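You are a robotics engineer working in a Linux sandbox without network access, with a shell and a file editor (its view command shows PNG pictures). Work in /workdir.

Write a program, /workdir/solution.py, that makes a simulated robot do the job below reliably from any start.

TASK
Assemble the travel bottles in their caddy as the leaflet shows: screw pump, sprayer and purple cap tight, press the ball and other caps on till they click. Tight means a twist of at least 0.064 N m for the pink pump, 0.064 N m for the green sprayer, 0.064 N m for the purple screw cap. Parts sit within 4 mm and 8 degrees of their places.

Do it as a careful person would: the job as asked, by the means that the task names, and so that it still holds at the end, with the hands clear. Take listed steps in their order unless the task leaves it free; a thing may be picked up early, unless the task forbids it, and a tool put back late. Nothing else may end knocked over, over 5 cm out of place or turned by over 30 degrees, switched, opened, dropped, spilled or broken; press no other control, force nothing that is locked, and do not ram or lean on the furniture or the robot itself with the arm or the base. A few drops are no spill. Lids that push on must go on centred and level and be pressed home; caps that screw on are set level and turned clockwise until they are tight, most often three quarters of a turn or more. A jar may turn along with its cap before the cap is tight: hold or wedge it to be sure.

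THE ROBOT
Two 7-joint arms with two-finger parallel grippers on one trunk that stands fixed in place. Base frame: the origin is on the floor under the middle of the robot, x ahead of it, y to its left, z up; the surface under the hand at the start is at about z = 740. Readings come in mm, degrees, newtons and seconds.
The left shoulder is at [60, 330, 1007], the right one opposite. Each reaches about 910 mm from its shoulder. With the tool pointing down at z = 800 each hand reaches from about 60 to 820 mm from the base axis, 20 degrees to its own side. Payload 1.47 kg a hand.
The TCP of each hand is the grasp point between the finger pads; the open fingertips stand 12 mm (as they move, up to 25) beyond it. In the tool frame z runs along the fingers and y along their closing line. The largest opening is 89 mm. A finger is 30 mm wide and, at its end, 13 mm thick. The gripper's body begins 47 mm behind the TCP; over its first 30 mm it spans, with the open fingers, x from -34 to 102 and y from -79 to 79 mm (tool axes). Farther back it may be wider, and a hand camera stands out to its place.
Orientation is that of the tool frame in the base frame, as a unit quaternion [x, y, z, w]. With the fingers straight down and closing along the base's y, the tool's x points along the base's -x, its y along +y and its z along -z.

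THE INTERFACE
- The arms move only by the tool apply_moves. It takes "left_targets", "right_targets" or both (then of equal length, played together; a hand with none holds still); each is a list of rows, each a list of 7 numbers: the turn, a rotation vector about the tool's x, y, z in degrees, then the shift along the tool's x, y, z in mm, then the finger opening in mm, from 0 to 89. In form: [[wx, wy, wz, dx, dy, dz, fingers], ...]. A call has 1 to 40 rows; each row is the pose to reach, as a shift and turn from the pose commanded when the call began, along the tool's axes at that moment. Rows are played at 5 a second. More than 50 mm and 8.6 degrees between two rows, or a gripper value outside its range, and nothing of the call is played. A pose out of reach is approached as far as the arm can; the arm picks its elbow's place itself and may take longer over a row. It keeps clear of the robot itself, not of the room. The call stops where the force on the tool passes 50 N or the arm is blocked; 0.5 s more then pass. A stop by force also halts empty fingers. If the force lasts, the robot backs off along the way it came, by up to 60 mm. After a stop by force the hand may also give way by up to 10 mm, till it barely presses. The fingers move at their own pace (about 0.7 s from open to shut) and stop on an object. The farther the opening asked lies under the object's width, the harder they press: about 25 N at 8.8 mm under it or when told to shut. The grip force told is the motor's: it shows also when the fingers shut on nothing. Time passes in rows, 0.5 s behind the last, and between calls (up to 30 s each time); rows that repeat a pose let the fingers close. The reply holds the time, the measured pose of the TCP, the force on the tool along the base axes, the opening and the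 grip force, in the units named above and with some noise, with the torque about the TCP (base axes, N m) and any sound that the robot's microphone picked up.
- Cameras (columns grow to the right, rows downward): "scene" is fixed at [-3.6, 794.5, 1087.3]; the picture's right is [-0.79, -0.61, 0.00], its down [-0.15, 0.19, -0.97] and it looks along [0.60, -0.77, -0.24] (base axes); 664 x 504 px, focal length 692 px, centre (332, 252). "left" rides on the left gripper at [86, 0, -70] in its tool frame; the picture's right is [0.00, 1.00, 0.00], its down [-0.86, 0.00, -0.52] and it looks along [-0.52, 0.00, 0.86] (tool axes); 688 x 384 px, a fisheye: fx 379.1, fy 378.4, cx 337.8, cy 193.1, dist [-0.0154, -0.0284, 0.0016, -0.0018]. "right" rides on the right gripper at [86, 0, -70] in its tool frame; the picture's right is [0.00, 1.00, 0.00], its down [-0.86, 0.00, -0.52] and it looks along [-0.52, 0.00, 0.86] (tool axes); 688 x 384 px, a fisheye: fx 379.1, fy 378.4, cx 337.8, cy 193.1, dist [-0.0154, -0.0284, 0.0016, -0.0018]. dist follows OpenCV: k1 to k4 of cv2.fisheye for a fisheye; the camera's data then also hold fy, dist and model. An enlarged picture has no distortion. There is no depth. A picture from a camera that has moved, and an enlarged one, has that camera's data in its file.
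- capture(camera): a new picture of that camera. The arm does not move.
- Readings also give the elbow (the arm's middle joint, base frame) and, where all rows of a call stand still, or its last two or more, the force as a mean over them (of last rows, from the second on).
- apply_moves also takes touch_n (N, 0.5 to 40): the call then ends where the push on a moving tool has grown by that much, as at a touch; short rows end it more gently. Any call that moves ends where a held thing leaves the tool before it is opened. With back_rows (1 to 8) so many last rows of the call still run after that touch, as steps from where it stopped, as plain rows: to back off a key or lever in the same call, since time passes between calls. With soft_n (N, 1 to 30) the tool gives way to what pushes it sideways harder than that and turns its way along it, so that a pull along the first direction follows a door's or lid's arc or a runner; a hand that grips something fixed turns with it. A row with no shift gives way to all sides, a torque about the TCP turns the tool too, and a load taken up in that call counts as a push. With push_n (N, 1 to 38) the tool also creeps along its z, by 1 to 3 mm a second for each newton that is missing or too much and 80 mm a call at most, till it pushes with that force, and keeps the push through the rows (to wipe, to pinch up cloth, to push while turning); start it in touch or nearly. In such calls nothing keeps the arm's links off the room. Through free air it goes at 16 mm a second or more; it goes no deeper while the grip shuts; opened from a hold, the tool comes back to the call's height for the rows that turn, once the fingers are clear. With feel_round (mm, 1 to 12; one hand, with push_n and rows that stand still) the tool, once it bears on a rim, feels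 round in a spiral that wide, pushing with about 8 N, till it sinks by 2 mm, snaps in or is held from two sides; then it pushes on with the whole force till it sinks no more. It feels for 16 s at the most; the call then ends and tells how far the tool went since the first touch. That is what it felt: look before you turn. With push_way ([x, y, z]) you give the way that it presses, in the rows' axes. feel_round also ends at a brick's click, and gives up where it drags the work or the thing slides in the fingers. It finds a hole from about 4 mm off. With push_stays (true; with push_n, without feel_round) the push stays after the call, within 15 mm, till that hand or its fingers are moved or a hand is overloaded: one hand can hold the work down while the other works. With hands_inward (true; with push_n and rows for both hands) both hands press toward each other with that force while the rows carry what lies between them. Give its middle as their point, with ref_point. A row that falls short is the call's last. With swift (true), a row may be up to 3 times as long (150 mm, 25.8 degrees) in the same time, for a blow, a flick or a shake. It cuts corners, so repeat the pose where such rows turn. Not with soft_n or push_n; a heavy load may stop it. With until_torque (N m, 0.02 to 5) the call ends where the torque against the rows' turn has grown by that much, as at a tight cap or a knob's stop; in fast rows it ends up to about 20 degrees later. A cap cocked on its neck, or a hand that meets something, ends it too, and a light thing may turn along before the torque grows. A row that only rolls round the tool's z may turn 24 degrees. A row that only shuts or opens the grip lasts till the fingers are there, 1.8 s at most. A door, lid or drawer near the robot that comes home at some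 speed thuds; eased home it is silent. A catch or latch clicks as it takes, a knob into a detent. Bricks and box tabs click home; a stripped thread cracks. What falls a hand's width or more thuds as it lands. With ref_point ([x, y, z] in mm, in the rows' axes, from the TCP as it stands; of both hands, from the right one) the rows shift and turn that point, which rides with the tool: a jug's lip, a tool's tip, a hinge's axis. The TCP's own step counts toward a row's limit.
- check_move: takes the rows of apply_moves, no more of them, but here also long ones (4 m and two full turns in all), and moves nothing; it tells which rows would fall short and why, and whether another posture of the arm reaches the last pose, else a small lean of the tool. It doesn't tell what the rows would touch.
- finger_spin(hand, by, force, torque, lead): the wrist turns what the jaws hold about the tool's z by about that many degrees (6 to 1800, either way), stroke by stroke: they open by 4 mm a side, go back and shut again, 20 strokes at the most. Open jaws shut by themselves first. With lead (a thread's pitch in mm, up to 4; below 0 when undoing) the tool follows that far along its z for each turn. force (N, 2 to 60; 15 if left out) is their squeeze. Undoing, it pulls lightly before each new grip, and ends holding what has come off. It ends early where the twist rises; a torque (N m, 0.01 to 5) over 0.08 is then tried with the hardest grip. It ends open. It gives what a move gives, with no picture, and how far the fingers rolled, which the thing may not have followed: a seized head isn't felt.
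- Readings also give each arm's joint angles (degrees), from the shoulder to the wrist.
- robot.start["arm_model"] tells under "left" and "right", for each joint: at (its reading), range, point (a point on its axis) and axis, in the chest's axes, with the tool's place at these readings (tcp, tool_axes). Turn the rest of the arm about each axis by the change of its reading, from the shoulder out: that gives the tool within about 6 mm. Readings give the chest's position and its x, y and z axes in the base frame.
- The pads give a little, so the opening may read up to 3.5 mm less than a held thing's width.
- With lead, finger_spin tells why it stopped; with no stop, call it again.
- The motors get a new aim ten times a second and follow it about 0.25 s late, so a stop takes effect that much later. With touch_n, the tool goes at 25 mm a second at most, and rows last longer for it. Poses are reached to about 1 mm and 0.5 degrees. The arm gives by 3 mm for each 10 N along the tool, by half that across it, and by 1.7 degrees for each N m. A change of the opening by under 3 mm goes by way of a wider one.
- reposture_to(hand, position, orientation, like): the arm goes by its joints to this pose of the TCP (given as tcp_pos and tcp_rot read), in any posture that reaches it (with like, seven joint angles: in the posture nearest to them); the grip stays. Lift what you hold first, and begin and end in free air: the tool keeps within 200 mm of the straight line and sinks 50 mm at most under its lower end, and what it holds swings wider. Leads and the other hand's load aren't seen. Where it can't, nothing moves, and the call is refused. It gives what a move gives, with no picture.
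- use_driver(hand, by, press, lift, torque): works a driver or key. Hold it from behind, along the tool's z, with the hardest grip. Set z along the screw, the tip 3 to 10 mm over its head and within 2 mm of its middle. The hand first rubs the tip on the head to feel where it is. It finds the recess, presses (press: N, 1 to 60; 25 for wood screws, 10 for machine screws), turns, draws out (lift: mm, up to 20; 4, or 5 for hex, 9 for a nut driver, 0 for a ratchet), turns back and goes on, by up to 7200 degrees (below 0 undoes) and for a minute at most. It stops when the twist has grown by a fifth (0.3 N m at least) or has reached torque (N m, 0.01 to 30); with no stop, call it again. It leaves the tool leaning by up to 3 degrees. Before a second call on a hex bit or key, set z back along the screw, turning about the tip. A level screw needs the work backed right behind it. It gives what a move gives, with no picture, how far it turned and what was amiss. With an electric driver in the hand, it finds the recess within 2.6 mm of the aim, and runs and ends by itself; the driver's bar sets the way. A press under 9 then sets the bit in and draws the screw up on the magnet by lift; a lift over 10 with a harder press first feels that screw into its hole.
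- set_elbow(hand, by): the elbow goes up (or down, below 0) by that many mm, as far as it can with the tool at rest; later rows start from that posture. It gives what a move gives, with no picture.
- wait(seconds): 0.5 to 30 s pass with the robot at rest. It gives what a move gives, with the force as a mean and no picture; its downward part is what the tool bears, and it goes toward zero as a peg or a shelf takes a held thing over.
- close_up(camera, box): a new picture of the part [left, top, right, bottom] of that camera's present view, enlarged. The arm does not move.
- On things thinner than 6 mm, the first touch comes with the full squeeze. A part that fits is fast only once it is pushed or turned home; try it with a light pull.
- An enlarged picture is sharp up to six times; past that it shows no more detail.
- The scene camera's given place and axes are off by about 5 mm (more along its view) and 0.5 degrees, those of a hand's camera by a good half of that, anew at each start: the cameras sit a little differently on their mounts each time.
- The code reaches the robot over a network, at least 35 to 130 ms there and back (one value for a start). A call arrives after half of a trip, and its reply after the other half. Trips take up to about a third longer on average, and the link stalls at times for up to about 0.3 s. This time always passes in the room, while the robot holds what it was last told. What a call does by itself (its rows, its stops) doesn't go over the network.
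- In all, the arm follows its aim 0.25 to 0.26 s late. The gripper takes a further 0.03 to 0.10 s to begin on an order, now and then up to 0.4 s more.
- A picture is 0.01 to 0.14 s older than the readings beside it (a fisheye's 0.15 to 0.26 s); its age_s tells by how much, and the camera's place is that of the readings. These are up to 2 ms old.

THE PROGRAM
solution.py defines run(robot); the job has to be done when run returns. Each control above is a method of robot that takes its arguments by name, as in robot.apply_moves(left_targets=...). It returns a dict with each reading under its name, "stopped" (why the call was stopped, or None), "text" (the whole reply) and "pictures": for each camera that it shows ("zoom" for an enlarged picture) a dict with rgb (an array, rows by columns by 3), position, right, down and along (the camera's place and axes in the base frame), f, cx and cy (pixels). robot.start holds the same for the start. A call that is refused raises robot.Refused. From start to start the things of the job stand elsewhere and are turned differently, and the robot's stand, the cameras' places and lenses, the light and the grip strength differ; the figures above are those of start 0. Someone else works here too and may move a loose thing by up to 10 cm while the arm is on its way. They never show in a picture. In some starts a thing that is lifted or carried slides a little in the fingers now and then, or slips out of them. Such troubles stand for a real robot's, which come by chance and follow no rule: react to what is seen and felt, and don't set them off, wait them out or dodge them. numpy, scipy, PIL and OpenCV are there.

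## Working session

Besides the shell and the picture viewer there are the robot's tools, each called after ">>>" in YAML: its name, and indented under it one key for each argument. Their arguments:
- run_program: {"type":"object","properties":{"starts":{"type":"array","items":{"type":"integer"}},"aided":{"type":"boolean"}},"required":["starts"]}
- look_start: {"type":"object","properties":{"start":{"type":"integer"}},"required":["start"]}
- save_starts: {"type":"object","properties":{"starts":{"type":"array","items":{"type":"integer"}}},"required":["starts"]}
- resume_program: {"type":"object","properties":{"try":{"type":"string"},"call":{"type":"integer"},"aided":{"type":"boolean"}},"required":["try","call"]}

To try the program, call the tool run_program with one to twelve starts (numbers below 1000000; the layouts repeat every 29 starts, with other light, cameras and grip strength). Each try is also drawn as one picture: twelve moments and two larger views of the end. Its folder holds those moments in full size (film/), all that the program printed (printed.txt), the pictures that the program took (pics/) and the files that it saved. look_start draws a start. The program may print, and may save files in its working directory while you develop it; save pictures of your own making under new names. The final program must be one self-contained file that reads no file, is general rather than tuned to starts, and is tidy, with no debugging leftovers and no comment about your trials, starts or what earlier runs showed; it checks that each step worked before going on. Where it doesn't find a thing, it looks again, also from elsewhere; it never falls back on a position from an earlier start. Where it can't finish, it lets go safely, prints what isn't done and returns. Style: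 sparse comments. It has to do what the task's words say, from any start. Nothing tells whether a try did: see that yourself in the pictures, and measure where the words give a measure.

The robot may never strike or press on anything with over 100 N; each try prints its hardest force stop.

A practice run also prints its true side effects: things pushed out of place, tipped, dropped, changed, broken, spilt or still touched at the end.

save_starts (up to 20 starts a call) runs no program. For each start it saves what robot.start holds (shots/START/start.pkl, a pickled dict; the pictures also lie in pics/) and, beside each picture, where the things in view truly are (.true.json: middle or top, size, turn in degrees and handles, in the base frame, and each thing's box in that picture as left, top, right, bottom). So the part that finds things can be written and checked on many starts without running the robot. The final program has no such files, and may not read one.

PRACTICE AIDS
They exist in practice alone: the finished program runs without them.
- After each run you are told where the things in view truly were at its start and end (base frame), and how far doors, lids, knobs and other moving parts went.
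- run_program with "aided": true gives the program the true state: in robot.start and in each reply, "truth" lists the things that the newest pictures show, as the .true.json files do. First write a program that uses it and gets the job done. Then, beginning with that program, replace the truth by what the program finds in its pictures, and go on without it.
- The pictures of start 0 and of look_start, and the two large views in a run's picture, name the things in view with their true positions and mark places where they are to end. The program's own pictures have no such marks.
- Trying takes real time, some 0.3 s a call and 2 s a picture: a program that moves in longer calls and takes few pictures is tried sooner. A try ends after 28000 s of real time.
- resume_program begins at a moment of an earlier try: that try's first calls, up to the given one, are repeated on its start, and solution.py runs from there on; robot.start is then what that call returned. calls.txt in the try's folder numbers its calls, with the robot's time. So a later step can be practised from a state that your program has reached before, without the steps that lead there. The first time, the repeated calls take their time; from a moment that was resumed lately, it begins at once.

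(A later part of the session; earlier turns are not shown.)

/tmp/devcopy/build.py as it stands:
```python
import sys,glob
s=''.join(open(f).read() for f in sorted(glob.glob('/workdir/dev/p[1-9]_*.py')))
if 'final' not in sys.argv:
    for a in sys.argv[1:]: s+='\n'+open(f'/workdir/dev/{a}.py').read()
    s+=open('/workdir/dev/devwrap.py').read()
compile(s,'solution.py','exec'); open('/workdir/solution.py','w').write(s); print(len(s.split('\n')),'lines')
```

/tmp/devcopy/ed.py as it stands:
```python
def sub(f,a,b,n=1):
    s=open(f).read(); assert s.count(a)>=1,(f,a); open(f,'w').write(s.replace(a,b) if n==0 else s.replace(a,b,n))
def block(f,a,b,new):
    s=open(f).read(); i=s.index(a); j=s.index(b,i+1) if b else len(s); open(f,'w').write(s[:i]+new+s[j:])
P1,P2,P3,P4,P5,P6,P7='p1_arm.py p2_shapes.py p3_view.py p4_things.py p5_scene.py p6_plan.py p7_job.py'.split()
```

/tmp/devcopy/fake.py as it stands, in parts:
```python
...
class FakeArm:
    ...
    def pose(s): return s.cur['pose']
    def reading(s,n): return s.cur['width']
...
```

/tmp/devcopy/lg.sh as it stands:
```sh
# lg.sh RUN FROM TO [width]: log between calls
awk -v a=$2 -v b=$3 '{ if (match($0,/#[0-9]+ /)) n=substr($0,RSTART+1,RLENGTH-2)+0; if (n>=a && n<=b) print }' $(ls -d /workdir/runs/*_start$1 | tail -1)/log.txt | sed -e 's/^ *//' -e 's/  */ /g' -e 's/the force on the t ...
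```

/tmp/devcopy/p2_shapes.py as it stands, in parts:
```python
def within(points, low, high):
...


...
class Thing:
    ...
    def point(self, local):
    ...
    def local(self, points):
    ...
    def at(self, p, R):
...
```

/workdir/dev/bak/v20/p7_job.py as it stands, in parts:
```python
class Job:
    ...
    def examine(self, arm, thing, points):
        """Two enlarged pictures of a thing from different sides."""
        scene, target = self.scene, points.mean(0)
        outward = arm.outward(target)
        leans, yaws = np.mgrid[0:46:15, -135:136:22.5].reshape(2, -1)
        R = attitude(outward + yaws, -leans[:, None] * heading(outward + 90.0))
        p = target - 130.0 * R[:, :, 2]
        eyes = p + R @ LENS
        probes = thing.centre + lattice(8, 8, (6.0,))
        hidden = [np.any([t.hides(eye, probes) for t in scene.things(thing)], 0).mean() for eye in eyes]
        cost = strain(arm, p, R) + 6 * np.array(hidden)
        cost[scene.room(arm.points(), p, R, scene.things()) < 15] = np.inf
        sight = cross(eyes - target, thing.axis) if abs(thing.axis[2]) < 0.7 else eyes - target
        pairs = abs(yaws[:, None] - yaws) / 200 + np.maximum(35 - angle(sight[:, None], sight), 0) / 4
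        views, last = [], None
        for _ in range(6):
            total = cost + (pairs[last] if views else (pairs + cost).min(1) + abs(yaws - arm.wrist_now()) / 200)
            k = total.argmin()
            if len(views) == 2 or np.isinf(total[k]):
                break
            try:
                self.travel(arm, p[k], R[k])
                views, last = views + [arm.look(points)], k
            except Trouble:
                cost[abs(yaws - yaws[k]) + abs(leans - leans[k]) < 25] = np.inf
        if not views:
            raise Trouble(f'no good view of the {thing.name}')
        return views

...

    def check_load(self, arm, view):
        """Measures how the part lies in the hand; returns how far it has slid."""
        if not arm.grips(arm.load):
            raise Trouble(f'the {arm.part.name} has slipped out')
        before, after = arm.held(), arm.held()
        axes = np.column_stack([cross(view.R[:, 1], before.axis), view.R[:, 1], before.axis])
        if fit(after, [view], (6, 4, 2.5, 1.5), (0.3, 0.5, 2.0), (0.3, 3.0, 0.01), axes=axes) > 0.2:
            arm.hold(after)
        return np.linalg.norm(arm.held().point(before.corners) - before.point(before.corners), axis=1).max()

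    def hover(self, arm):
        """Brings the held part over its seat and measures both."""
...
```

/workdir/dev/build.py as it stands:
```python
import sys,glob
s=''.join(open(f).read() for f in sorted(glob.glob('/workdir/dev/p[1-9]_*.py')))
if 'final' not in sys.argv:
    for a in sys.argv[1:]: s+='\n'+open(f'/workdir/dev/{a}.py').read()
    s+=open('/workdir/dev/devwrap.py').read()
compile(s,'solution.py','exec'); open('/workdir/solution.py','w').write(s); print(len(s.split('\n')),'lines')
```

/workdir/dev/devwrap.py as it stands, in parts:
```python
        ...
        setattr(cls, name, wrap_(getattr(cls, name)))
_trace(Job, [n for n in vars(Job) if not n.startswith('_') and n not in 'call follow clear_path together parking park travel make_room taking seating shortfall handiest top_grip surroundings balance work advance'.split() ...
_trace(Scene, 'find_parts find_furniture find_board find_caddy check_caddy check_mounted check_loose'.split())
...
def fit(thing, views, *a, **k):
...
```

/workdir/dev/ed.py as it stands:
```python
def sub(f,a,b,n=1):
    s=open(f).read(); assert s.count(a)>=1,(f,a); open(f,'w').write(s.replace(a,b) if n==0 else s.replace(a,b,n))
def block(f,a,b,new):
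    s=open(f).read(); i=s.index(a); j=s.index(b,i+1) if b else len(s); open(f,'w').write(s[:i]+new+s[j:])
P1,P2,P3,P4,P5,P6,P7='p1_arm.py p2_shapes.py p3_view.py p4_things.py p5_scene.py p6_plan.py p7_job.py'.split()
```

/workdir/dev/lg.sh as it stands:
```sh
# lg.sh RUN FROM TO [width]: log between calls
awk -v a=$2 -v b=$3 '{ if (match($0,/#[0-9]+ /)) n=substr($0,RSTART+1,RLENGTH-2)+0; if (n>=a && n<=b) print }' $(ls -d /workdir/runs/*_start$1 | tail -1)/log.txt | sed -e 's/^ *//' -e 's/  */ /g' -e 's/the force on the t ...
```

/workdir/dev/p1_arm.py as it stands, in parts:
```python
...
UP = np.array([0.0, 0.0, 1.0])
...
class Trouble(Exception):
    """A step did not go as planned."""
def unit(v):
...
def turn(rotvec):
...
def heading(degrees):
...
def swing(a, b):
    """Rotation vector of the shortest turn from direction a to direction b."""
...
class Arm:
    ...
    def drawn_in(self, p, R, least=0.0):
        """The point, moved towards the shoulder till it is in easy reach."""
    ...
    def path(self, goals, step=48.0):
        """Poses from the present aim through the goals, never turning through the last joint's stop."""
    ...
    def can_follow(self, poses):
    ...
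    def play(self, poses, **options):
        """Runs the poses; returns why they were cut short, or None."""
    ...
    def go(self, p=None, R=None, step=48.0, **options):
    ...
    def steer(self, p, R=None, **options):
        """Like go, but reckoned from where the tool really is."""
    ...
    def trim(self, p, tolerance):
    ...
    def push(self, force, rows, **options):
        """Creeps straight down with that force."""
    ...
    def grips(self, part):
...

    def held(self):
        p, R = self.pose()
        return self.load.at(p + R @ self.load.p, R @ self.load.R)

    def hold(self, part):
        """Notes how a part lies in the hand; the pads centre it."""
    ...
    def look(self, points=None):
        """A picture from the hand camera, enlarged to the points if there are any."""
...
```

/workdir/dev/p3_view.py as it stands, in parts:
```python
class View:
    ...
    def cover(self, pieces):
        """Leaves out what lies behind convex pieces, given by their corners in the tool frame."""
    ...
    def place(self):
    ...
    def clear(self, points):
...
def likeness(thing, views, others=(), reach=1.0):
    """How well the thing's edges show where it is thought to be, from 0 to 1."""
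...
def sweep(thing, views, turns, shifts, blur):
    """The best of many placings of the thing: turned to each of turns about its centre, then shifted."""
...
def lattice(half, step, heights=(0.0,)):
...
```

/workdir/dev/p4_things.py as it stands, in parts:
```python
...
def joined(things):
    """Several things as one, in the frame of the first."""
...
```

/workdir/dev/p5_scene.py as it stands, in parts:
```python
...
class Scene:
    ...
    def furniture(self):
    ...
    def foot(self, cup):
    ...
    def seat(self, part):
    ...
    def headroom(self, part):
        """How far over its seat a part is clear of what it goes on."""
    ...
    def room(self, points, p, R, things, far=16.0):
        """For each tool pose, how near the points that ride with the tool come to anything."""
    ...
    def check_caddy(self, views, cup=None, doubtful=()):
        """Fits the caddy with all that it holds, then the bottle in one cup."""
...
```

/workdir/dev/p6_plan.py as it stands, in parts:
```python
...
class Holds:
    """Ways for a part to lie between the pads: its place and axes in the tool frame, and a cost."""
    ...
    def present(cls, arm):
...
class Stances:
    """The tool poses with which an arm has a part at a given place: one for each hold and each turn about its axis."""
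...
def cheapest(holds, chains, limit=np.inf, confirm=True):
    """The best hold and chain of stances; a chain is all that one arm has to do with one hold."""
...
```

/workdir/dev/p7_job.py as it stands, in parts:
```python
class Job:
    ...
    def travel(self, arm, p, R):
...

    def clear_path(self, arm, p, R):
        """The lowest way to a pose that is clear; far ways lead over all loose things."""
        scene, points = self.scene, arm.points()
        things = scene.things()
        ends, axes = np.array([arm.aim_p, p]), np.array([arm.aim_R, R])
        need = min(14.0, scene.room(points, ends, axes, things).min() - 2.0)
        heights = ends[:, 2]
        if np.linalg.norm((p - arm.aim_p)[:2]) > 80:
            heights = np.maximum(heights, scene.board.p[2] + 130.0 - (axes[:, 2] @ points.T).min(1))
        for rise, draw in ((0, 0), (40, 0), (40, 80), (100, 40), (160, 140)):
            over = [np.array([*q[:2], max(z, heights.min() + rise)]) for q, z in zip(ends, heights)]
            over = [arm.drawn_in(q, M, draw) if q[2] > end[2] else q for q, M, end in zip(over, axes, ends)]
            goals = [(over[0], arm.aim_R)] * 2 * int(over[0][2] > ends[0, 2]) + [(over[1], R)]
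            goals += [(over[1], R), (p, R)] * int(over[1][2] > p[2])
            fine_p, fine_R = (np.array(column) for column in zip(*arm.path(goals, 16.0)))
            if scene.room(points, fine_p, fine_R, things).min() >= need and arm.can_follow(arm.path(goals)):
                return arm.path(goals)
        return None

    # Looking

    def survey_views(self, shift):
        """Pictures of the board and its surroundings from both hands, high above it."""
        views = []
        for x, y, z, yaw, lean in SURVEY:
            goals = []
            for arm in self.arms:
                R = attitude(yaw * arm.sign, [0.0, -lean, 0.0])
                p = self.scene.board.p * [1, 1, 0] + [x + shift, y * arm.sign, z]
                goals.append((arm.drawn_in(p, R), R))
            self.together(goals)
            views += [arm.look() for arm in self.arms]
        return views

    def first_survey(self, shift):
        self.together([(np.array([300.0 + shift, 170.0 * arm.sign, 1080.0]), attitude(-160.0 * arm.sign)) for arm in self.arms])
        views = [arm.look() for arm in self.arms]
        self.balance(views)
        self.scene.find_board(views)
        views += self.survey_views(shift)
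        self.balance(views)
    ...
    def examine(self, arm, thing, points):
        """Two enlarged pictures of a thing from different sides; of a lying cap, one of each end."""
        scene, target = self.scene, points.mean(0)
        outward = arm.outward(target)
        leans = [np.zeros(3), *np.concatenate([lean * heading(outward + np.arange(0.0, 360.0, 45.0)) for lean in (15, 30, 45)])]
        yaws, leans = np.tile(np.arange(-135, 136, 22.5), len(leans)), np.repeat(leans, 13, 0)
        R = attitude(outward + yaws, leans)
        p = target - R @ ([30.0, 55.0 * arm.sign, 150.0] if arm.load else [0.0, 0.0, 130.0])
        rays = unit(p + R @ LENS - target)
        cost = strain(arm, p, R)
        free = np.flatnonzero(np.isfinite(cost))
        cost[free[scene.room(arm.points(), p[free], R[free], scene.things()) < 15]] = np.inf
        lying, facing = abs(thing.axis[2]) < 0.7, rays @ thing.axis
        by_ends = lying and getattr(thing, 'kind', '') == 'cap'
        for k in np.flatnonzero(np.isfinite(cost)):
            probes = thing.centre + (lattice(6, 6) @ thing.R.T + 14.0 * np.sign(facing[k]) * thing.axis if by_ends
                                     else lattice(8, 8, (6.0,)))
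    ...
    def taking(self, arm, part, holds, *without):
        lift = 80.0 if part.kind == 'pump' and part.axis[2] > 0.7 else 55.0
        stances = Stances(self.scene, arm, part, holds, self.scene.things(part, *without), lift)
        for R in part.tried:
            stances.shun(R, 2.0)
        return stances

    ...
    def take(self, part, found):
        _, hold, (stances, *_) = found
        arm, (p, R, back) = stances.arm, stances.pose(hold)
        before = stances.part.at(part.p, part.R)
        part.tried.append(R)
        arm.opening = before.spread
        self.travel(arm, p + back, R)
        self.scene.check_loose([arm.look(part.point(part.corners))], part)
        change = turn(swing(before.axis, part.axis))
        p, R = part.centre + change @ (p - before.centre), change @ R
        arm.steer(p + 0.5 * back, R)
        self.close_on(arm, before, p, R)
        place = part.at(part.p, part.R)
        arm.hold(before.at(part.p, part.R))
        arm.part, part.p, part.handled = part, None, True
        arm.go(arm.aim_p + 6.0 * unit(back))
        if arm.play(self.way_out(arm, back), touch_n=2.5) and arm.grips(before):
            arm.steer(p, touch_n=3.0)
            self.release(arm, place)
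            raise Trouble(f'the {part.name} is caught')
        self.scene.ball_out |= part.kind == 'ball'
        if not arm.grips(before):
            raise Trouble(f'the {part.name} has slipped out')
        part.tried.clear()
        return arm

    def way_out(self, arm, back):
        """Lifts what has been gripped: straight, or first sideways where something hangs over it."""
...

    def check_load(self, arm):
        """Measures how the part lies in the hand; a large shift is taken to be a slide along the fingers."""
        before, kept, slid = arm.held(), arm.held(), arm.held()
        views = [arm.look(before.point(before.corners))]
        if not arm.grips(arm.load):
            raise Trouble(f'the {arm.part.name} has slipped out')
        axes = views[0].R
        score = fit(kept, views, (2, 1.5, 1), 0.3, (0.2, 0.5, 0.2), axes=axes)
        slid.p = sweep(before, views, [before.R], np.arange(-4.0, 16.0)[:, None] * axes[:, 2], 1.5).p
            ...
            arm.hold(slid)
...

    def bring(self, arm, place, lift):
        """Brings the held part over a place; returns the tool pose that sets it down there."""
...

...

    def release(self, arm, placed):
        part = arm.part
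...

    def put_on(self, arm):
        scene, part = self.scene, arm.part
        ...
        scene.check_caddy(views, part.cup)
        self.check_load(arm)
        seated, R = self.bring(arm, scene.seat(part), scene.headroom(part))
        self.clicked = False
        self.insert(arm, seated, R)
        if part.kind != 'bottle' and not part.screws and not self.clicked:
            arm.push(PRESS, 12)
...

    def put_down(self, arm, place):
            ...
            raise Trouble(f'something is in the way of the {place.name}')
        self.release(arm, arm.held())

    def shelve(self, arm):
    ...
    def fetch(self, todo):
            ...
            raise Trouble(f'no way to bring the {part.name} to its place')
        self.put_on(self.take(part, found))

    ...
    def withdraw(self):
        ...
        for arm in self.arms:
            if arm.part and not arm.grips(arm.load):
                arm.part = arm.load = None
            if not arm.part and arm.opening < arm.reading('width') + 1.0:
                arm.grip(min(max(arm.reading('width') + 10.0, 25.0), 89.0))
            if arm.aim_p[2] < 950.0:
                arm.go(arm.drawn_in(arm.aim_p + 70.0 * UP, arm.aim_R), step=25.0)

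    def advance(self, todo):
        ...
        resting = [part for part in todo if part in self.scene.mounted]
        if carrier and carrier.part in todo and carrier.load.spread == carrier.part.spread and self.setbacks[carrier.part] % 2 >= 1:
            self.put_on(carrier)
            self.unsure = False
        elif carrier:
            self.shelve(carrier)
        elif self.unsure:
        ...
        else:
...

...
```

```bash
cd /workdir/dev; mkdir -p bak/v26; cp p*.py bak/v26/; python3 - <<'E'
from ed import *
block(P7,"    def clear_path(self","    # Looking",'''    def clear_path(self, arm, p, R):
        """The first way to a pose that is clear; it may be tight only near its ends."""
        scene, points = self.scene, arm.points()
        things, ends = scene.things(), np.array([arm.aim_p, p])
        tight = scene.room(points, ends, np.array([arm.aim_R, R]), things) - 2.0
        ways, refusals = [*self.low_ways(arm, p, R), *self.high_ways(arm, p, R)], 0
        for k, goals in enumerate(ways):
            if refusals > 2 and k < len(ways) - 5:
                continue
            fine_p, fine_R = (np.array(column) for column in zip(*arm.path(goals, 16.0)))
            need = (tight + 0.1 * np.linalg.norm((fine_p[:, None] - ends)[..., :2], axis=-1)).min(1).clip(max=14.0)
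            if all((scene.room(points, fine_p[s], fine_R[s], things) >= need[s]).all() for s in (np.s_[2::5], np.s_[:])):
                if arm.can_follow(arm.path(goals)):
                    return arm.path(goals, 28.0 if arm.load else 48.0)
                refusals += 1
        return None

    def high_ways(self, arm, p, R):
        """Up, across and down; far ways lead over all loose things."""
        ends, axes = np.array([arm.aim_p, p]), np.array([arm.aim_R, R])
        heights = ends[:, 2]
        if np.linalg.norm((p - arm.aim_p)[:2]) > 80:
            heights = np.maximum(heights, self.scene.board.p[2] + 130.0 - (axes[:, 2] @ arm.points().T).min(1))
        for rise, draw in ((0, 0), (40, 0), (40, 80), (100, 40), (160, 140)):
            over = [np.array([*q[:2], max(z, heights.min() + rise)]) for q, z in zip(ends, heights)]
            over = [arm.drawn_in(q, M, draw) if q[2] > end[2] else q for q, M, end in zip(over, axes, ends)]
            goals = [(over[0], arm.aim_R)] * 2 * int(over[0][2] > ends[0, 2]) + [(over[1], R)]
            yield goals + [(over[1], R), (p, R)] * int(over[1][2] > p[2])

    def low_ways(self, arm, p, R):
        """Ways that keep a load low and off the table's edge till it is beside its goal, the safest first."""
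        scene, ways = self.scene, []
        if arm.load is None:
            return ways
        depths = (np.array([arm.aim_R[2], R[2]]) @ arm.points().T).min(1)
        for level, aside in itertools.product((22.0, 52.0, 98.0), [np.zeros(3), *80.0 * heading(np.arange(0.0, 360.0, 30.0))]):
            first, second = scene.board.p[2] + level - depths
            top, via = max(second, p[2]), (p + aside)[:2]
            stops = [np.array(q) for q in ([*via, second], [*via, top], [*p[:2], top], p)]
            goals = [(np.array([*arm.aim_p[:2], first]), arm.aim_R)] * 2 * int(first > arm.aim_p[2] + 3.0)
            goals += [(q, R) for k, q in enumerate(stops) if k == 0 or np.any(q != stops[k - 1]) for _ in range(2)]
            load = np.array([q + M @ arm.load.centre for q, M in arm.path(goals, 28.0)])
            exposed = 1.0 + np.maximum(scene.board.p[0] + 50.0 - load[:, 0], 0) / 60.0
            exposed *= 1 + within(scene.caddy.local(load), (-110, -45, 0), (110, 45, 500))
            ways.append((exposed @ (load[:, 2] - scene.table), goals))
        return [goals for _, goals in sorted(ways, key=lambda way: way[0])]

''')
sub(P7,"        p = target - R @ ([30.0, 55.0 * arm.sign, 150.0] if arm.load else [0.0, 0.0, 130.0])\n","        p = target - 130.0 * R[:, :, 2]\n")
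sub(P7,"""        if arm.play(self.way_out(arm, back), touch_n=2.5) and arm.grips(before):
""","""        if arm.play(self.way_out(arm, back - 30.0 * unit(back)), touch_n=2.5) and arm.grips(before):
""")
sub(P7,"""        if not arm.grips(before):
            raise Trouble(f'the {part.name} has slipped out')
        part.tried.clear()
""","""        arm.check_grip()
        part.tried.clear()
""")
sub(P1,"""    def held(self):""","""    def check_grip(self):
        if not self.grips(self.load):
            raise Trouble(f'the {self.part.name} has slipped')

    def held(self):""")
block(P7,"    def check_load(self","    def bring(self",'''    def check_load(self, arm, view):
        """Measures how the part lies in the hand; a large shift is taken to be a slide along the fingers."""
        before, kept, slid, axes = arm.held(), arm.held(), arm.held(), view.R
        score = fit(kept, [view], (2, 1.5, 1), 0.3, (0.2, 0.5, 0.2), axes=axes)
        slid.p = sweep(before, [view], [before.R], np.arange(-4.0, 16.0)[:, None] * axes[:, 2], 1.5).p
        if fit(slid, [view], (3, 2, 1.5), (0.2, 0.3, 1.0), (0.2, 2.0, 0.2), axes=axes) > max(1.3 * score, 0.4):
            arm.hold(slid)
        elif score > 0.3:
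            arm.hold(kept)

''')
block(P7,"    def bring(self","    def release(self",'''    def bring(self, arm, place, lift, *points):
        """Brings the held part over a place; returns a picture of the part and the points."""
        holds = Holds.present(arm)
        stances = Stances(self.scene, arm, arm.load.at(place.p, place.R), holds, self.scene.things(), lift)
        if not cheapest(holds, [[stances]]):
            raise Trouble(f'the {place.name} cannot be put in place as it is held')
        p, R, back = stances.pose(0)
        self.travel(arm, p + back, R)
        view = arm.look(np.concatenate([arm.held().point(place.corners), *points]))
        self.check_load(arm, view)
        return view

    def insert(self, arm, seat):
        """Lowers the held part onto its seat; where it lands on the rim, it tries again close by."""
        part, (p, R) = arm.part, arm.pose()
        R = turn(swing(arm.held().axis, UP)) @ R
        seated = seat.p - R @ arm.load.p
        entry = seated + (part.entry - part.rest + 3.5) * UP
        over = np.array([*seated[:2], p[2]])
        arm.steer(over, R)
        arm.trim(over, 1.0)
        if arm.steer(entry, touch_n=3.0):
            if arm.pose()[0][2] > entry[2] + 4.0 or not arm.grips(part):
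                raise Trouble(f'the {part.name} met something on its way down')
            entry[2] += 3.0
            arm.go(arm.aim_p + 4.0 * UP)
        for offset in [np.zeros(3), *1.8 * heading(np.arange(0.0, 720.0, 144.0)), *3.5 * heading(np.arange(0.0, 1080.0, 108.0))]:
            arm.trim(entry + offset, 0.5)
            arm.push(4.0, 8 + entry[2] - seated[2])
            height = arm.pose()[0][2] - seated[2]
            if not arm.grips(part) or height < part.home - part.rest - 5.0:
                break
            if height < 3.0 + 2.0 * (part.kind == 'bottle'):
                return
            arm.go(arm.aim_p + (entry[2] - arm.pose()[0][2]) * UP)
        raise Trouble(f'the {part.name} did not go in')

''')
block(P7,"    def put_on(self","        if part.kind != 'bottle' and not part.screws",'''    def put_on(self, part, found):
        """Has a close look at the part's seat, then fetches the part and sets it on."""
        scene, arm = self.scene, found[2][0].arm
        views = self.examine(arm, scene.seat(part), self.mouth(part))
        scene.check_caddy(views, part.cup)
        self.take(part, found)
        view = self.bring(arm, scene.seat(part), scene.headroom(part), self.mouth(part))
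        arm.check_grip()
        view.cover([arm.load.point(solid.corners) for solid in part.body])
        if likeness(joined([scene.caddy, *scene.mounted]), [view], scene.furniture(), 2.5) < 0.15:
            raise Trouble('the caddy has moved')
        scene.check_caddy([*views, view], part.cup)
        self.clicked = False
        self.insert(arm, scene.seat(part))
''')
sub(P7,"    def put_on(self","""    def mouth(self, part):
        return self.scene.foot(part.cup) + lattice(22, 22, (part.entry - 24.0, part.entry))

    def put_on(self""")
sub(P7,"self.put_on(self.take(part, found))","self.put_on(part, found)")
block(P7,"        self.check_load(arm)\n        p, R = self.bring","        self.release(arm, arm.held())",'''        self.bring(arm, place, 25.0)
        lowest = arm.held().point(place.corners)[:, 2].min() - self.scene.board.p[2]
        rest = arm.pose()[0] - lowest * UP
        arm.steer(rest + 4.0 * UP, touch_n=3.0)
        arm.push(2.5, 14)
        if arm.pose()[0][2] > rest[2] + 20.0 and arm.grips(arm.load):
            raise Trouble(f'something is in the way of the {place.name}')
''')
sub(P7,"            if arm.part and not arm.grips(arm.load):\n                arm.part = arm.load = None\n","            if arm.part and not arm.grips(arm.load) and arm.reading('width') < 2.5:\n                arm.part = arm.load = None\n")
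sub(P7,"""            if arm.aim_p[2] < 950.0:
                arm.go(arm.drawn_in(arm.aim_p + 70.0 * UP, arm.aim_R), step=25.0)
""","""            if arm.aim_p[2] < 950.0:
                arm.go(arm.drawn_in(arm.aim_p + 70.0 * UP, arm.aim_R), step=25.0)
""")
block(P7,"        if carrier and carrier.part in todo","            self.shelve(carrier)","        if carrier:\n")
E
grep -n "def put_down" -A14 p7_job.py; grep -n "def advance" -A16 p7_job.py; sed -i "s/'call follow clear_path /'call follow clear_path low_ways high_ways mouth /" devwrap.py; python3 build.py; cat fake.py | head -40
```

```text
362:    def put_down(self, arm, place):
363-        """Sets the held part down on the board."""
364-        arm.part.shelved.append(place.centre)
365-        self.bring(arm, place, 25.0)
366-        lowest = arm.held().point(place.corners)[:, 2].min() - self.scene.board.p[2]
367-        rest = arm.pose()[0] - lowest * UP
368-        arm.steer(rest + 4.0 * UP, touch_n=3.0)
369-        arm.push(2.5, 14)
370-        if arm.pose()[0][2] > rest[2] + 20.0 and arm.grips(arm.load):
371-            raise Trouble(f'something is in the way of the {place.name}')
372-        self.release(arm, arm.held())
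373-
374-    def shelve(self, arm):
375-        for onward in (True, False):
376-            found = self.best_shelf(arm.part, arm.load, Holds.present(arm), {arm: []}, onward)
600:    def advance(self, todo):
601-        """Does the next thing towards having the parts of a step fast."""
602-        carrier = next((arm for arm in self.arms if arm.part), None)
603-        resting = [part for part in todo if part in self.scene.mounted]
604-        if carrier:
605-            self.shelve(carrier)
606-        elif self.unsure:
607-            survey = self.first_survey if self.scene.rack.p is None else self.survey
608-            survey((0.0, -50.0, 50.0)[int(sum(self.setbacks.values())) % 3])
609-        elif resting:
610-            self.fasten(resting[0])
611-        else:
612-            self.fetch(todo)
613-
614-    def inspect(self):
615-        """A last look at the top of each bottle."""
616-        scene = self.scene
1955 lines
import sys; sys.path.insert(0,'/workdir/dev')
from dl import *; from cat import cat
class FakeArm:
    def __init__(s,side): s.side=side; s.mount=np.zeros(6); s.cur=None
    def pose(s): return s.cur['pose']
    def reading(s,n): return s.cur['width']
def views(View,run):
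    D=load(run); arms={s:FakeArm(s) for s in('left','right')}; V=[]
    for d in D:
        a=arms[d['side']]; a.cur=d; v=View(a,d['pic']); v.tag=d['tag']; v.truth={t['name']:t for t in d['truth'] or []}; V.append(v)
    return V,arms
import pickle
from truth import truth
def start_views(View,k):
    s=pickle.load(open(f'/workdir/shots/{k}/start.pkl','rb')); V=[]
    for side in('left','right'):
        a=FakeArm(side); a.cur=dict(pose=(np.array(s[side+'_tcp_pos']),Rotation.from_quat(s[side+'_tcp_rot']).as_matrix()),width=88)
        V.append(View(a,s['pictures'][side]))
    return V
from scipy.spatial.transform import Rotation
```

```bash
cd /workdir/dev; python3 - <<'E'
from ed import *
sub(P7,"        if arm.load is None:\n            return ways\n","        if arm.load is None or not arm.grips(arm.load):\n            return ways\n")
sub(P7,"        self.bring(arm, place, 25.0)\n","        self.bring(arm, place, 25.0 if arm.grips(arm.load) else 55.0)\n")
sub(P7,"lift = 80.0 if part.kind == 'pump'","lift = 105.0 if part.kind == 'pump'")
E
python3 build.py
```

```text
1955 lines
```

>>> run_program:
  starts: [215,219,220]
  aided: true

```text
start 215: the program ran to its end; ended at 936 s after 721 calls; force stops 0; side effects: none; picture: runs/027_start215/film.png
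truly, at the start (base frame, mm): white bottle caddy middle [401.0, 220.0, 762.0], turned 103.0 degrees; pink travel bottle middle [631.0, 166.0, 786.0], turned -56.0 degrees; green travel bottle middle [542.0, 229.0, 786.0], turned 120.0 degrees; purple travel bottle middle [577.0, 334.0, 786.0], turned 70.0 degrees; pink pump middle [394.0, -108.0, 762.0], turned -92.0 degrees; pink bottle cap middle [418.0, -65.0, 762.0], turned 50.0 degrees; green sprayer middle [797.0, -184.0, 758.0], turned -119.0 degrees; green bottle cap middle [687.0, 164.0, 753.0], turned 91.0 degrees; white roller ball middle [616.0, -21.0, 769.0], turned -90.0 degrees; purple screw cap middle [395.0, 17.0, 763.0], turned 167.0 degrees; wooden pump rack middle [616.0, -96.0, 780.0], turned -90.0 degrees; blue felt board middle [531.0, 64.0, 744.0], turned -90.0 degrees; folded lilac t-shirt middle [569.0, -434.0, 769.0], turned -89.0 degrees; travel bottle leaflet middle [855.0, 174.0, 873.0], turned -82.0 degrees; lilac t-shirt middle [647.0, 548.0, 788.0]; white washing basket middle [625.0, 540.0, 785.0], turned -180.0 degrees
truly, at the end (base frame, mm): white bottle caddy middle [423.0, 221.0, 762.0], turned 103.0 degrees; pink travel bottle middle [437.0, 163.0, 790.0], turned -70.0 degrees; green travel bottle middle [422.0, 221.0, 790.0], turned 94.0 degrees; purple travel bottle middle [410.0, 279.0, 790.0], turned 33.0 degrees; pink pump middle [437.0, 163.0, 810.0], turned -152.0 degrees; pink bottle cap middle [491.0, -97.0, 762.0], turned 66.0 degrees; green sprayer middle [422.0, 221.0, 809.0], turned 70.0 degrees; green bottle cap middle [687.0, 164.0, 753.0], turned 91.0 degrees; white roller ball middle [576.0, 69.0, 758.0], turned -80.0 degrees; purple screw cap middle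 [396.0, 17.0, 763.0], turned 167.0 degrees; folded lilac t-shirt middle [569.0, -434.0, 769.0], turned -89.0 degrees; white washing basket middle [625.0, 540.0, 785.0], turned -180.0 degrees; lilac t-shirt middle [647.0, 548.0, 788.0]; folded lilac t-shirt middle [586.0, -429.0, 749.0], turned -91.0 degrees
TROUBLE 470 the left arm was stopped on its way (stopped in row 10 (left hand): the held thing left the tool; the commanded pose is now the measured one)
Setback: the left arm was stopped on its way (stopped in row 10 (left hand): the held thing left the tool; the commanded pose is now the measured one).
TROUBLE 510 the roller ball is not where it was
Setback: the roller ball is not where it was.
TROUBLE 553 no way to bring the roller ball to its place
Setback: no way to bring the roller ball to its place.
TROUBLE 596 the roller ball is not where it was
Setback: the roller ball is not where it was.
TROUBLE 634 the roller ball is not where it was
Setback: the roller ball is not where it was.
TROUBLE 674 the roller ball is not where it was
Setback: the roller ball is not where it was.
TROUBLE 714 the roller ball is not where it was
Setback: the roller ball is not where it was.
Not done: roller ball, purple screw cap, green cap, pink cap.
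finished 5 calls 721 sim 936.1 cpu 134

start 219: the program ran to its end; ended at 1017 s after 762 calls; force stops 0; side effects: none; picture: runs/027_start219/film.png
truly, at the start (base frame, mm): white bottle caddy middle [405.0, -40.0, 762.0], turned -90.0 degrees; pink travel bottle middle [327.0, 238.0, 786.0], turned -83.0 degrees; green travel bottle middle [517.0, -53.0, 786.0], turned -127.0 degrees; purple travel bottle middle [526.0, 200.0, 786.0], turned 68.0 degrees; pink pump middle [337.0, -266.0, 761.0], turned -61.0 degrees; pink bottle cap middle [444.0, -200.0, 762.0], turned -8.0 degrees; green sprayer middle [609.0, -99.0, 758.0], turned -137.0 degrees; green bottle cap middle [594.0, -272.0, 753.0], turned -159.0 degrees; white roller ball middle [520.0, -125.0, 769.0], turned -90.0 degrees; purple screw cap middle [330.0, -148.0, 763.0], turned -10.0 degrees; blue felt board middle [435.0, -40.0, 744.0], turned -90.0 degrees; wooden pump rack middle [520.0, -200.0, 780.0], turned -90.0 degrees; travel bottle leaflet middle [769.0, 30.0, 873.0], turned -97.0 degrees; folded lilac t-shirt middle [469.0, -534.0, 769.0], turned -89.0 degrees; folded lilac t-shirt middle [486.0, -529.0, 749.0], turned -91.0 degrees; lilac t-shirt middle [547.0, 448.0, 788.0]
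truly, at the end (base frame, mm): white bottle caddy middle [413.0, -42.0, 762.0], turned -92.0 degrees; pink travel bottle middle [415.0, 17.0, 790.0], turned -107.0 degrees; green travel bottle middle [414.0, -43.0, 790.0], turned -142.0 degrees; purple travel bottle middle [411.0, -103.0, 790.0], turned 27.0 degrees; pink pump middle [415.0, 17.0, 810.0], turned -102.0 degrees; pink bottle cap middle [415.0, 17.0, 847.0], turned -26.0 degrees; green sprayer middle [414.0, -43.0, 809.0], turned -176.0 degrees; green bottle cap middle [414.0, -43.0, 846.0], turned -111.0 degrees; white roller ball middle [411.0, -103.0, 832.0], turned -100.0 degrees; purple screw cap middle [411.0, -103.0, 832.0], turned -5.0 degrees; lilac t-shirt middle [547.0, 448.0, 788.0]; white washing basket middle [525.0, 440.0, 785.0], turned -180.0 degrees; folded lilac t-shirt middle [469.0, -534.0, 769.0], turned -89.0 degrees; folded lilac t-shirt middle [486.0, -529.0, 749.0], turned -91.0 degrees
All parts are in place and fast.
finished 9 calls 762 sim 1017.0 cpu 132

start 220: the program ran to its end; ended at 1267 s after 964 calls; force stops 0; side effects: none; picture: runs/027_start220/film.png
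truly, at the start (base frame, mm): white bottle caddy middle [614.0, 149.0, 762.0], turned 34.0 degrees; pink travel bottle middle [563.0, 257.0, 786.0], turned 10.0 degrees; green travel bottle middle [412.0, -2.0, 786.0], turned 3.0 degrees; purple travel bottle middle [534.0, 316.0, 786.0], turned 147.0 degrees; pink pump middle [579.0, 39.0, 761.0], turned -168.0 degrees; pink bottle cap middle [422.0, -112.0, 762.0], turned 167.0 degrees; green sprayer middle [397.0, -192.0, 753.0], turned -109.0 degrees; green bottle cap middle [406.0, 131.0, 761.0], turned 155.0 degrees; white roller ball middle [620.0, -25.0, 769.0], turned -90.0 degrees; purple screw cap middle [497.0, -122.0, 763.0], turned -46.0 degrees; blue felt board middle [535.0, 60.0, 744.0], turned -90.0 degrees; wooden pump rack middle [620.0, -100.0, 780.0], turned -90.0 degrees
truly, at the end (base frame, mm): white bottle caddy middle [627.0, 147.0, 762.0], turned 33.0 degrees; pink travel bottle middle [576.0, 114.0, 790.0], turned -14.0 degrees; green travel bottle middle [627.0, 147.0, 790.0], turned 38.0 degrees; purple travel bottle middle [677.0, 179.0, 790.0], turned -101.0 degrees; pink pump middle [576.0, 114.0, 810.0], turned 28.0 degrees; pink bottle cap middle [423.0, -112.0, 762.0], turned 167.0 degrees; green sprayer middle [627.0, 147.0, 809.0], turned -22.0 degrees; green bottle cap middle [407.0, 131.0, 761.0], turned 155.0 degrees; purple screw cap middle [677.0, 179.0, 836.0], turned -135.0 degrees; folded lilac t-shirt middle [569.0, -434.0, 769.0], turned -89.0 degrees; white washing basket middle [625.0, 540.0, 785.0], turned -180.0 degrees; lilac t-shirt middle [647.0, 548.0, 788.0]; folded lilac t-shirt middle [586.0, -429.0, 749.0], turned -91.0 degrees
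TROUBLE 550 the purple screw cap does not sit right
Setback: the purple screw cap does not sit right.
TROUBLE 615 the purple bottle is not in its cup
Setback: the purple bottle is not in its cup.
TROUBLE 712 the roller ball is not where it was
Setback: the roller ball is not where it was.
TROUBLE 754 the roller ball is not where it was
Setback: the roller ball is not where it was.
TROUBLE 794 the roller ball is not where it was
Setback: the roller ball is not where it was.
TROUBLE 837 the roller ball is not where it was
Setback: the roller ball is not where it was.
TROUBLE 876 the roller ball is not where it was
Setback: the roller ball is not where it was.
TROUBLE 916 the roller ball is not where it was
Setback: the roller ball is not where it was.
TROUBLE 957 the roller ball is not where it was
Setback: the roller ball is not where it was.
Not done: roller ball, purple screw cap, green cap, pink cap.
finished 5 calls 964 sim 1266.5 cpu 214
```

```bash
cd /workdir/dev; bash lg.sh 215 452 600 200 | grep -v "ELBOW\|route\|way_out\|^#[0-9]* [lr] [0-9]* t.*\] $\|found [lbsr][ehai][ais]\|found rack\|bottle p\|found green\|found pink pump" | head -80
```

```text
= examine (v452,v456) cpu 0.8
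> check_caddy (v452,v456) purple
fit caddy [452, 456] like 0.58 moved [-0.8 1.3 0. ] p[422.1 221.6 746.8] tilt 0.0 az 103 ERR[-0.9 0.6 -1.2] truetilt 0
fit purple bottle [452, 456] like 0.74 moved [0. 0.2 0. ] p[408.8 279.8 750.8] tilt 0.0 az -0 ERR[-1.2 0.8 -1.2] truetilt 0
> take roller ball (4.09,32,(left,left))
> check_loose (v460) roller ball
fit rack [460] like 0.58 moved [-2.5 0.1 0. ] p[614.5 -95.7 746.8] tilt 0.0 az -90 ERR[-1.5 1.3 -1.2] truetilt 0
> close_on left roller ball [614.4 -20.2 791.8] yaw-47/lean0
#462 l 1 {'touch_n': 4.0} t583 [613.8 -20.6 791. ] F [-0.5 -1.1 0. ] Tz 0.02 w 24.6 g 0.0 j [ 30 48 4 76 -4 56 -13] 
#465 l 2 {'touch_n': 2.5} t586 [614. -21.8 823. ] F [-0.2 -0.4 0.1] Tz 0.02 w 15.1 g 28.1 j [ 30 45 4 75 -3 60 -13] 
= take left cpu 0.4
> bring left roller ball 35.00 
#470 l 22 t591 [527.9 184.6 809.2] F [-0.1 1.2 -0.6] Tz -0.01 w 0.0 g 22.8 j [ 20 17 -3 124 1 39 -4] ['stopped in row 10 (left hand): the held thing left the tool; the commanded pose is now the measur
!! TROUBLE the left arm was stopped on its way (stopped in row 10 (left hand): the held thing left the tool; the commanded pose is now the measured one)
> withdraw
> survey -50.00
> survey_views -50.00
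#491 l 5 t617 [ 360.5 286.5 1069. ] F [-0.4 -0.2 0.6] Tz -0.01 w 24.7 g 0.1 j [ 25 -48 -10 143 -12 71 49] ['right hand out of reach, approached as far as the arm can: row 4 (row 4: joint 6, 7 at its e
#496 l 5 t620 [ 398.9 285.6 1068.8] F [0.5 0.7 0.1] Tz 0.0 w 24.7 g 0.1 j [ 24 -37 -12 135 -10 71 50] ['right hand out of reach, approached as far as the arm can: row 1 (row 1: joint 6, 7 at its end (
= survey_views (v478,v480,v483,v485) cpu 0.3
> find_all (v478,v480,v483,v485)
fit rack [480, 485, 483, 498, 493] like 0.50 moved [ 0. -0.8 0. ] p[617. -96.5 746.8] tilt 0.0 az -90 ERR[ 1. 0.5 -1.2] truetilt 0
> find_caddy (v478,v480,v483,v485)
> check_caddy (v488,v498,v493,v500)
fit caddy [488, 498, 493, 500, 495, 490] like 0.52 moved [-0. -0.8 0. ] p[423.4 222.1 746.8] tilt 0.0 az 103 ERR[ 0.4 1.1 -1.2] truetilt 0
= check_caddy None cpu 1.2
= find_caddy None cpu 3.7
> find_parts (v478,v480,v483,v485) (roller ball,purple screw cap,green cap,pink cap)
= find_parts None cpu 6.1
found caddy p[423.4 222.1 746.8] tilt 0.0 az 103 ERR[ 0.4 1.1 -1.2] truetilt 0
found roller ball p[616.6 -21. 757.8] tilt 0.0 az 0 ERR[ 40.6 -90. 10.3] truetilt 0
found purple screw cap p[396.7 18. 746.8] tilt 0.0 az 0 ERR[ 0.7 1. -0.7] truetilt 0
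found pink cap p[492.4 -96.5 746.9] tilt 0.0 az 1 ERR[ 1.4 0.5 -1.1] truetilt 0
= find_all None cpu 10.5
= survey None cpu 10.8
> fetch (roller ball)
> plan roller ball
= plan (4.13,32,(left,left)) cpu 0.6
> study roller ball left
> examine left roller ball 
= examine (v506,v510) cpu 0.3
> check_loose (v506,v510) roller ball
fit rack [506, 510] like 0.59 moved [-2.3 0.3 0. ] p[614.7 -96.2 746.8] tilt 0.0 az -90 ERR[-1.3 0.8 -1.2] truetilt 0
!! TROUBLE the roller ball is not where it was
> withdraw
> survey 50.00
> survey_views 50.00
#517 l 5 t657 [ 621.7 283.6 1028.6] F [-0.3 0.5 0.6] Tz -0.03 w 35.0 g 0.0 j [ 131 -45 -96 82 -44 92 -104] ['right hand out of reach, approached as far as the arm can: row 3 (row 3: joint 5, 6 at its 
#522 l 8 t660 [ 634.8 272.9 1036.8] F [-0.6 -0.5 -0.7] Tz 0.0 w 35.0 g 0.1 j [131 -43 -96 84 -45 86 -98] ['right hand out of reach, approached as far as the arm can: row 1 (row 1: joint 5, 6 at its en
#533 l 5 t671 [ 460. 285. 1068.1] F [0.6 0.5 0.3] Tz -0.01 w 35.0 g 0.0 j [ 48 -32 -32 129 -23 66 54] ['right hand out of reach, approached as far as the arm can: row 4 (row 4: joint 6, 7 at its end (
#538 l 6 t675 [ 499. 283.7 1068.3] F [-0.3 0.2 -0.5] Tz -0.01 w 35.0 g 0.1 j [ 50 -21 -36 120 -17 67 52] ['right hand out of reach, approached as far as the arm can: row 1 (row 1: joint 6, 7 at its en
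= survey_views (v519,v521,v524,v526) cpu 0.3
> find_all (v519,v521,v524,v526)
fit rack [532, 542, 537, 540, 535] like 0.68 moved [-0.7 0.4 0. ] p[616.3 -96.1 746.8] tilt 0.0 az -90 ERR[ 0.3 0.9 -1.2] truetilt 0
> find_caddy (v519,v521,v524,v526)
> check_caddy (v530,v535,v540,v537)
fit caddy [530, 535, 540, 537, 542, 532] like 0.52 moved [-0.1 -1. 0. ] p[423.3 221.9 746.8] tilt 0.0 az 103 ERR[ 0.3 0.9 -1.2] truetilt 0
= check_caddy None cpu 1.1
= find_caddy None cpu 3.7
> find_parts (v519,v521,v524,v526) (roller ball,purple screw cap,green cap,pink cap)
= find_parts None cpu 5.7
found caddy p[423.3 221.9 746.8] tilt 0.0 az 103 ERR[ 0.3 0.9 -1.2] truetilt 0
found roller ball p[594.8 -57.7 742.5] tilt 12.6 az 98 ERR[ 18.5 -124.5 -5.2] truetilt 0
found purple screw cap p[396.2 17.9 746.8] tilt 0.0 az 1 ERR[ 0.2 0.9 -0.7] truetilt 0
found pink cap p[492.1 -96.3 746.9] tilt 0.0 az -2 ERR[ 1.1 0.7 -1.1] truetilt 0
= find_all None cpu 10.0
= survey None cpu 10.4
> fetch (roller ball)
> plan roller ball
> study roller ball None
> examine right roller ball 
#544 REPOSTURE right t698 [ 429.8 -129.5 1039.5] [-78 28 120 116 -24 80 21] [129.3, -431.5, 1278.1] []
= examine (v548,v553) cpu 0.5
> check_loose (v548,v553) roller ball
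fit roller ball [548, 553] like 0.34 moved [ 2.4 -1.4 -1.6] p[594.2 -67.5 749.2] tilt 75.3 az 76 ERR[ 20.6 -126.6 -6.1] truetilt 0
> plan roller ball
> relay roller ball True
= relay False cpu 1.4
> free roller ball
= free False cpu 0.6
```

```bash
cd /workdir/dev; bash lg.sh 220 525 720 200 | grep -v "ELBOW\|route\|way_out\|^#[0-9]* [lr] [0-9]* t.*\] $\|found [lbs][eha][ais]\|found rack\|found green\|found pink" | head -110
```

```text
= put_on None cpu 3.8
= fetch None cpu 9.3
> fasten purple screw cap
> examine left purple screw cap 
= examine (v529,v533) cpu 0.7
> check_mounted (v529,v533) purple screw cap
> check_caddy (v529,v533) purple (purple screw cap)
fit caddy [529, 533] like 0.45 moved [-0.1 -0.6 -0. ] p[625.2 146.1 747.5] tilt 0.0 az 34 ERR[-0.8 -0.9 -0.5] truetilt 0
fit purple bottle [529, 533] like 0.44 moved [-0.3 -0.3 -0. ] p[674.8 178.9 751.4] tilt 0.0 az 0 ERR[-1.2 -1.1 -0.6] truetilt 0
= check_caddy None cpu 1.2
fit purple screw cap [529, 533] like 0.37 moved [ 0.2 0.1 -0.6] p[675. 179. 820.9] tilt 0.2 az 0 ERR[-1. -1. -1.6] truetilt 0
= check_mounted 69.44 cpu 1.3
> screw left purple screw cap
> free_turn left purple screw cap [674.8 178.9 857.3] 35
= free_turn (98.69,225.00) cpu 0.0
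> close_on left purple screw cap [674.8 178.9 857.3] yaw99/lean0
#536 l 1 {'touch_n': 4.0} t641 [673.9 179.2 856.3] F [ 0.6 -0.3 0.9] Tz -0.01 w 35.2 g 0.0 j [ 19 38 -7 82 5 60 109] 
> stroke left 225.00 15.00
#541 l 5 {'push_n': 13.0} t646 [677.1 178.2 857. ] F [-3. 2. 13.] Tz 0.0 w 24.5 g 28.4 j [ 19 39 -7 81 5 61 110] 
#542 l 15 {'push_n': 13.0, 'until_torque': 0.1} t650 [677. 179. 855.1] F [-1.8 2.1 13.3] Tz -0.01 w 24.5 g 27.9 j [ -9 43 33 81 -24 63 -99] 
= stroke (224.91,False) cpu 0.0
> let_go left purple screw cap [675.3 178.7 857.7]
> check_mounted (v547,v550) purple screw cap
> check_caddy (v547,v550) purple (purple screw cap)
fit caddy [547, 550] like 0.44 moved [1.5 0.8 0. ] p[626.7 146.9 747.5] tilt 0.0 az 34 ERR[-0.3 -0.1 -0.5] truetilt 0
fit purple bottle [547, 550] like 0.50 moved [ 1.3 1.6 -0. ] p[677.5 181.4 751.4] tilt 0.0 az 0 ERR[ 0.5 2.4 -0.6] truetilt 0
= check_caddy None cpu 1.2
fit purple screw cap [547, 550] like 0.17 moved [-0.2 0. -5.2] p[677. 181.3 815.7] tilt 1.3 az -0 ERR[ 0.4 2.5 -4.8] truetilt 0
!! TROUBLE the purple screw cap does not sit right
> withdraw
> survey -50.00
> survey_views -50.00
= survey_views (v559,v561,v564,v566) cpu 0.3
> find_all (v559,v561,v564,v566)
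fit rack [561, 581, 566, 564, 579] like 0.57 moved [ 0.5 -0.6 0. ] p[ 621.4 -100.7 747.5] tilt 0.0 az -90 ERR[ 0.4 -0.7 -0.5] truetilt 0
> find_caddy (v559,v561,v564,v566)
> check_caddy (v559,v564,v579,v566)
fit caddy [559, 564, 579, 566, 574, 581] like 0.51 moved [-0.1 0.5 0. ] p[626.8 146.6 747.4] tilt 0.0 az 34 ERR[-0.2 -0.4 -0.6] truetilt 0
= find_caddy None cpu 3.2
> find_parts (v559,v561,v564,v566) (purple screw cap,green cap,pink cap)
= find_parts None cpu 4.8
found caddy p[626.8 146.6 747.4] tilt 0.0 az 34 ERR[-0.2 -0.4 -0.6] truetilt 0
found purple bottle p[678. 180.6 751.4] tilt 0.0 az 0 ERR[ 1. 1.6 -0.6] truetilt 0
found roller ball p[678. 180.6 821.9] tilt 0.0 az 0 ERR[1. 1.6 0.4] truetilt 0
found purple screw cap p[677.9 184.1 819.2] tilt 11.7 az -95 ERR[ 0.7 2. -1.7] truetilt 0
= find_all None cpu 8.8
= survey None cpu 9.1
> fetch (purple screw cap)
> plan purple screw cap
= plan (2.09,30,(left,left)) cpu 8.4
> study purple screw cap left
> examine left purple screw cap 
= examine (v586,v590) cpu 0.9
> check_loose (v586,v590) purple screw cap
fit purple screw cap [586, 590] like 0.49 moved [-0.4 -0.3 2. ] p[678.4 183.8 821.2] tilt 12.4 az -111 ERR[0.2 1.7 0.3] truetilt 0
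fit purple screw cap [586, 590] like 0.00 moved [0. 0. 0.] p[677.3 180.8 739.4] tilt 0.0 az 0 ERR[ 0.3 1.8 -81.1] truetilt 0
= study None cpu 1.3
> plan purple screw cap
= plan (1.86,30,(left,left)) cpu 8.6
> put_on purple screw cap (1.86,30,(left,left))
> examine left purple screw cap 
= examine (v596,v600) cpu 0.5
> check_caddy (v596,v600) purple
fit caddy [596, 600] like 0.47 moved [-1. -0.9 0. ] p[625.8 145.7 747.4] tilt 0.0 az 34 ERR[-1.2 -1.3 -0.6] truetilt 0
fit purple bottle [596, 600] like 0.49 moved [-0.7 -0.8 -0. ] p[676.3 178.9 751.4] tilt 0.0 az -0 ERR[-0.7 -0.1 -0.6] truetilt 0
= check_caddy None cpu 1.2
> take purple screw cap (1.86,30,(left,left))
> check_loose (v604) purple screw cap
fit purple screw cap [604] like 0.33 moved [ 0.8 -0.3 -0. ] p[679.2 183.5 821.2] tilt 12.4 az -111 ERR[1. 1.4 0.3] truetilt 0
> close_on left purple screw cap [673.7 176.3 862.4] yaw-28/lean12
#606 l 1 {'touch_n': 4.0} t744 [675.6 177.8 862.9] F [ 0.4 -0.3 -0.6] Tz 0.0 w 34.5 g 0.1 j [ 49 46 -44 83 20 61 -22] 
#610 l 2 {'touch_n': 2.5} t748 [669.1 169.1 893.5] F [ 0.5 0. -0.2] Tz 0.0 w 25.7 g 28.3 j [ 51 43 -46 82 19 65 -22] 
= take left cpu 0.4
> bring left purple screw cap 35.00 
> check_load left v615
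fit purple screw cap [615] like 0.07 moved [ 0. 0. -0.] p[675. 177.5 857.3] tilt 0.1 az 151 ERR[-0. 0.5 0.8] truetilt 8
fit purple screw cap [615] like 0.14 moved [-0.2 -0.3 0.1] p[674.7 177.2 855.3] tilt 0.4 az 151 ERR[-0.2 0.2 -1.2] truetilt 8
= bring v615 cpu 0.5
> check_caddy (v596,v600,v615) purple
fit caddy [596, 600, 615] like 0.43 moved [ 0.2 0.3 -0. ] p[626. 146. 747.4] tilt 0.0 az 34 ERR[-1. -1. -0.6] truetilt 0
fit purple bottle [596, 600, 615] like 0.18 moved [-0.3 -0.4 -0. ] p[676.3 178.8 751.4] tilt 0.0 az -0 ERR[ 3.3 7.8 -36.6] truetilt 8
!! TROUBLE the purple bottle is not in its cup
> withdraw
> shelve left
> best_shelf purple screw cap purple screw cap True
= best_shelf (purple screw cap,(left)) cpu 18.2
> put_down left purple screw cap
> bring left purple screw cap 25.00
> check_load left v622
fit purple screw cap [622] like 0.09 moved [-0.1 -0.1 0. ] p[463.9 -3.9 787.8] tilt 2.8 az 140 ERR[ 1.2 0.1 -5.8] truetilt 55
fit purple screw cap [622] like 0.18 moved [0. 0.1 0.6] p[463.4 -3.3 792.3] tilt 1.9 az 141 ERR[ 1.1 0.3 -1.2] truetilt 55
= bring v622 cpu 0.4
#623 l 1 {'touch_n': 3.0} t781 [460.3 -2.6 831.6] F [-0.3 0.7 2.5] Tz 0.04 w 37.2 g 27.7 j [ 78 24 -40 117 19 44 -12] ["stopped in row 1 (left hand): the force on the tool changed by as much as was as
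#624 l 14 {'push_n': 2.5} t784 [461. -1.7 834.6] F [-0.9 0.8 4.1] Tz 0.04 w 35.7 g 27.4 j [ 79 23 -40 117 18 44 -12] 
> release left purple screw cap
= shelve None cpu 18.7
> survey 50.00
> survey_views 50.00
= survey_views (v633,v635,v638,v640) cpu 0.3
> find_all (v633,v635,v638,v640)
fit rack [635, 655, 645, 650, 640] like 0.65 moved [ 0. -0. -0.] p[ 621.4 -100.7 747.5] tilt 0.0 az -90 ERR[ 0.4 -0.7 -0.5] truetilt 0
> find_caddy (v633,v635,v638,v640)
> check_caddy (v653,v643,v648,v655)
fit caddy [653, 643, 648, 655, 650, 645] like 0.48 moved [-0.1 0.5 0. ] p[626.8 146.6 747.4] tilt 0.0 az 34 ERR[-0.2 -0.4 -0.6] truetilt 0
= find_caddy None cpu 3.1
> find_parts (v633,v635,v638,v640) (purple bottle,roller ball,purple screw cap,green cap)
= find_parts None cpu 7.5
found caddy p[626.8 146.6 747.4] tilt 0.0 az 34 ERR[-0.2 -0.4 -0.6] truetilt 0
found purple bottle p[531. 36.4 764.3] tilt 89.5 az -160 ERR[ 0.2 -0.4 -0.3] truetilt 90
found roller ball p[645.5 -29.2 746.8] tilt 25.6 az 170 ERR[185. -39.5 -8.8] truetilt 90
```

```bash
cd /workdir/dev; python3 show.py 3 480 s220 529 533 547 550 586 590
```

```text
(no output)
```

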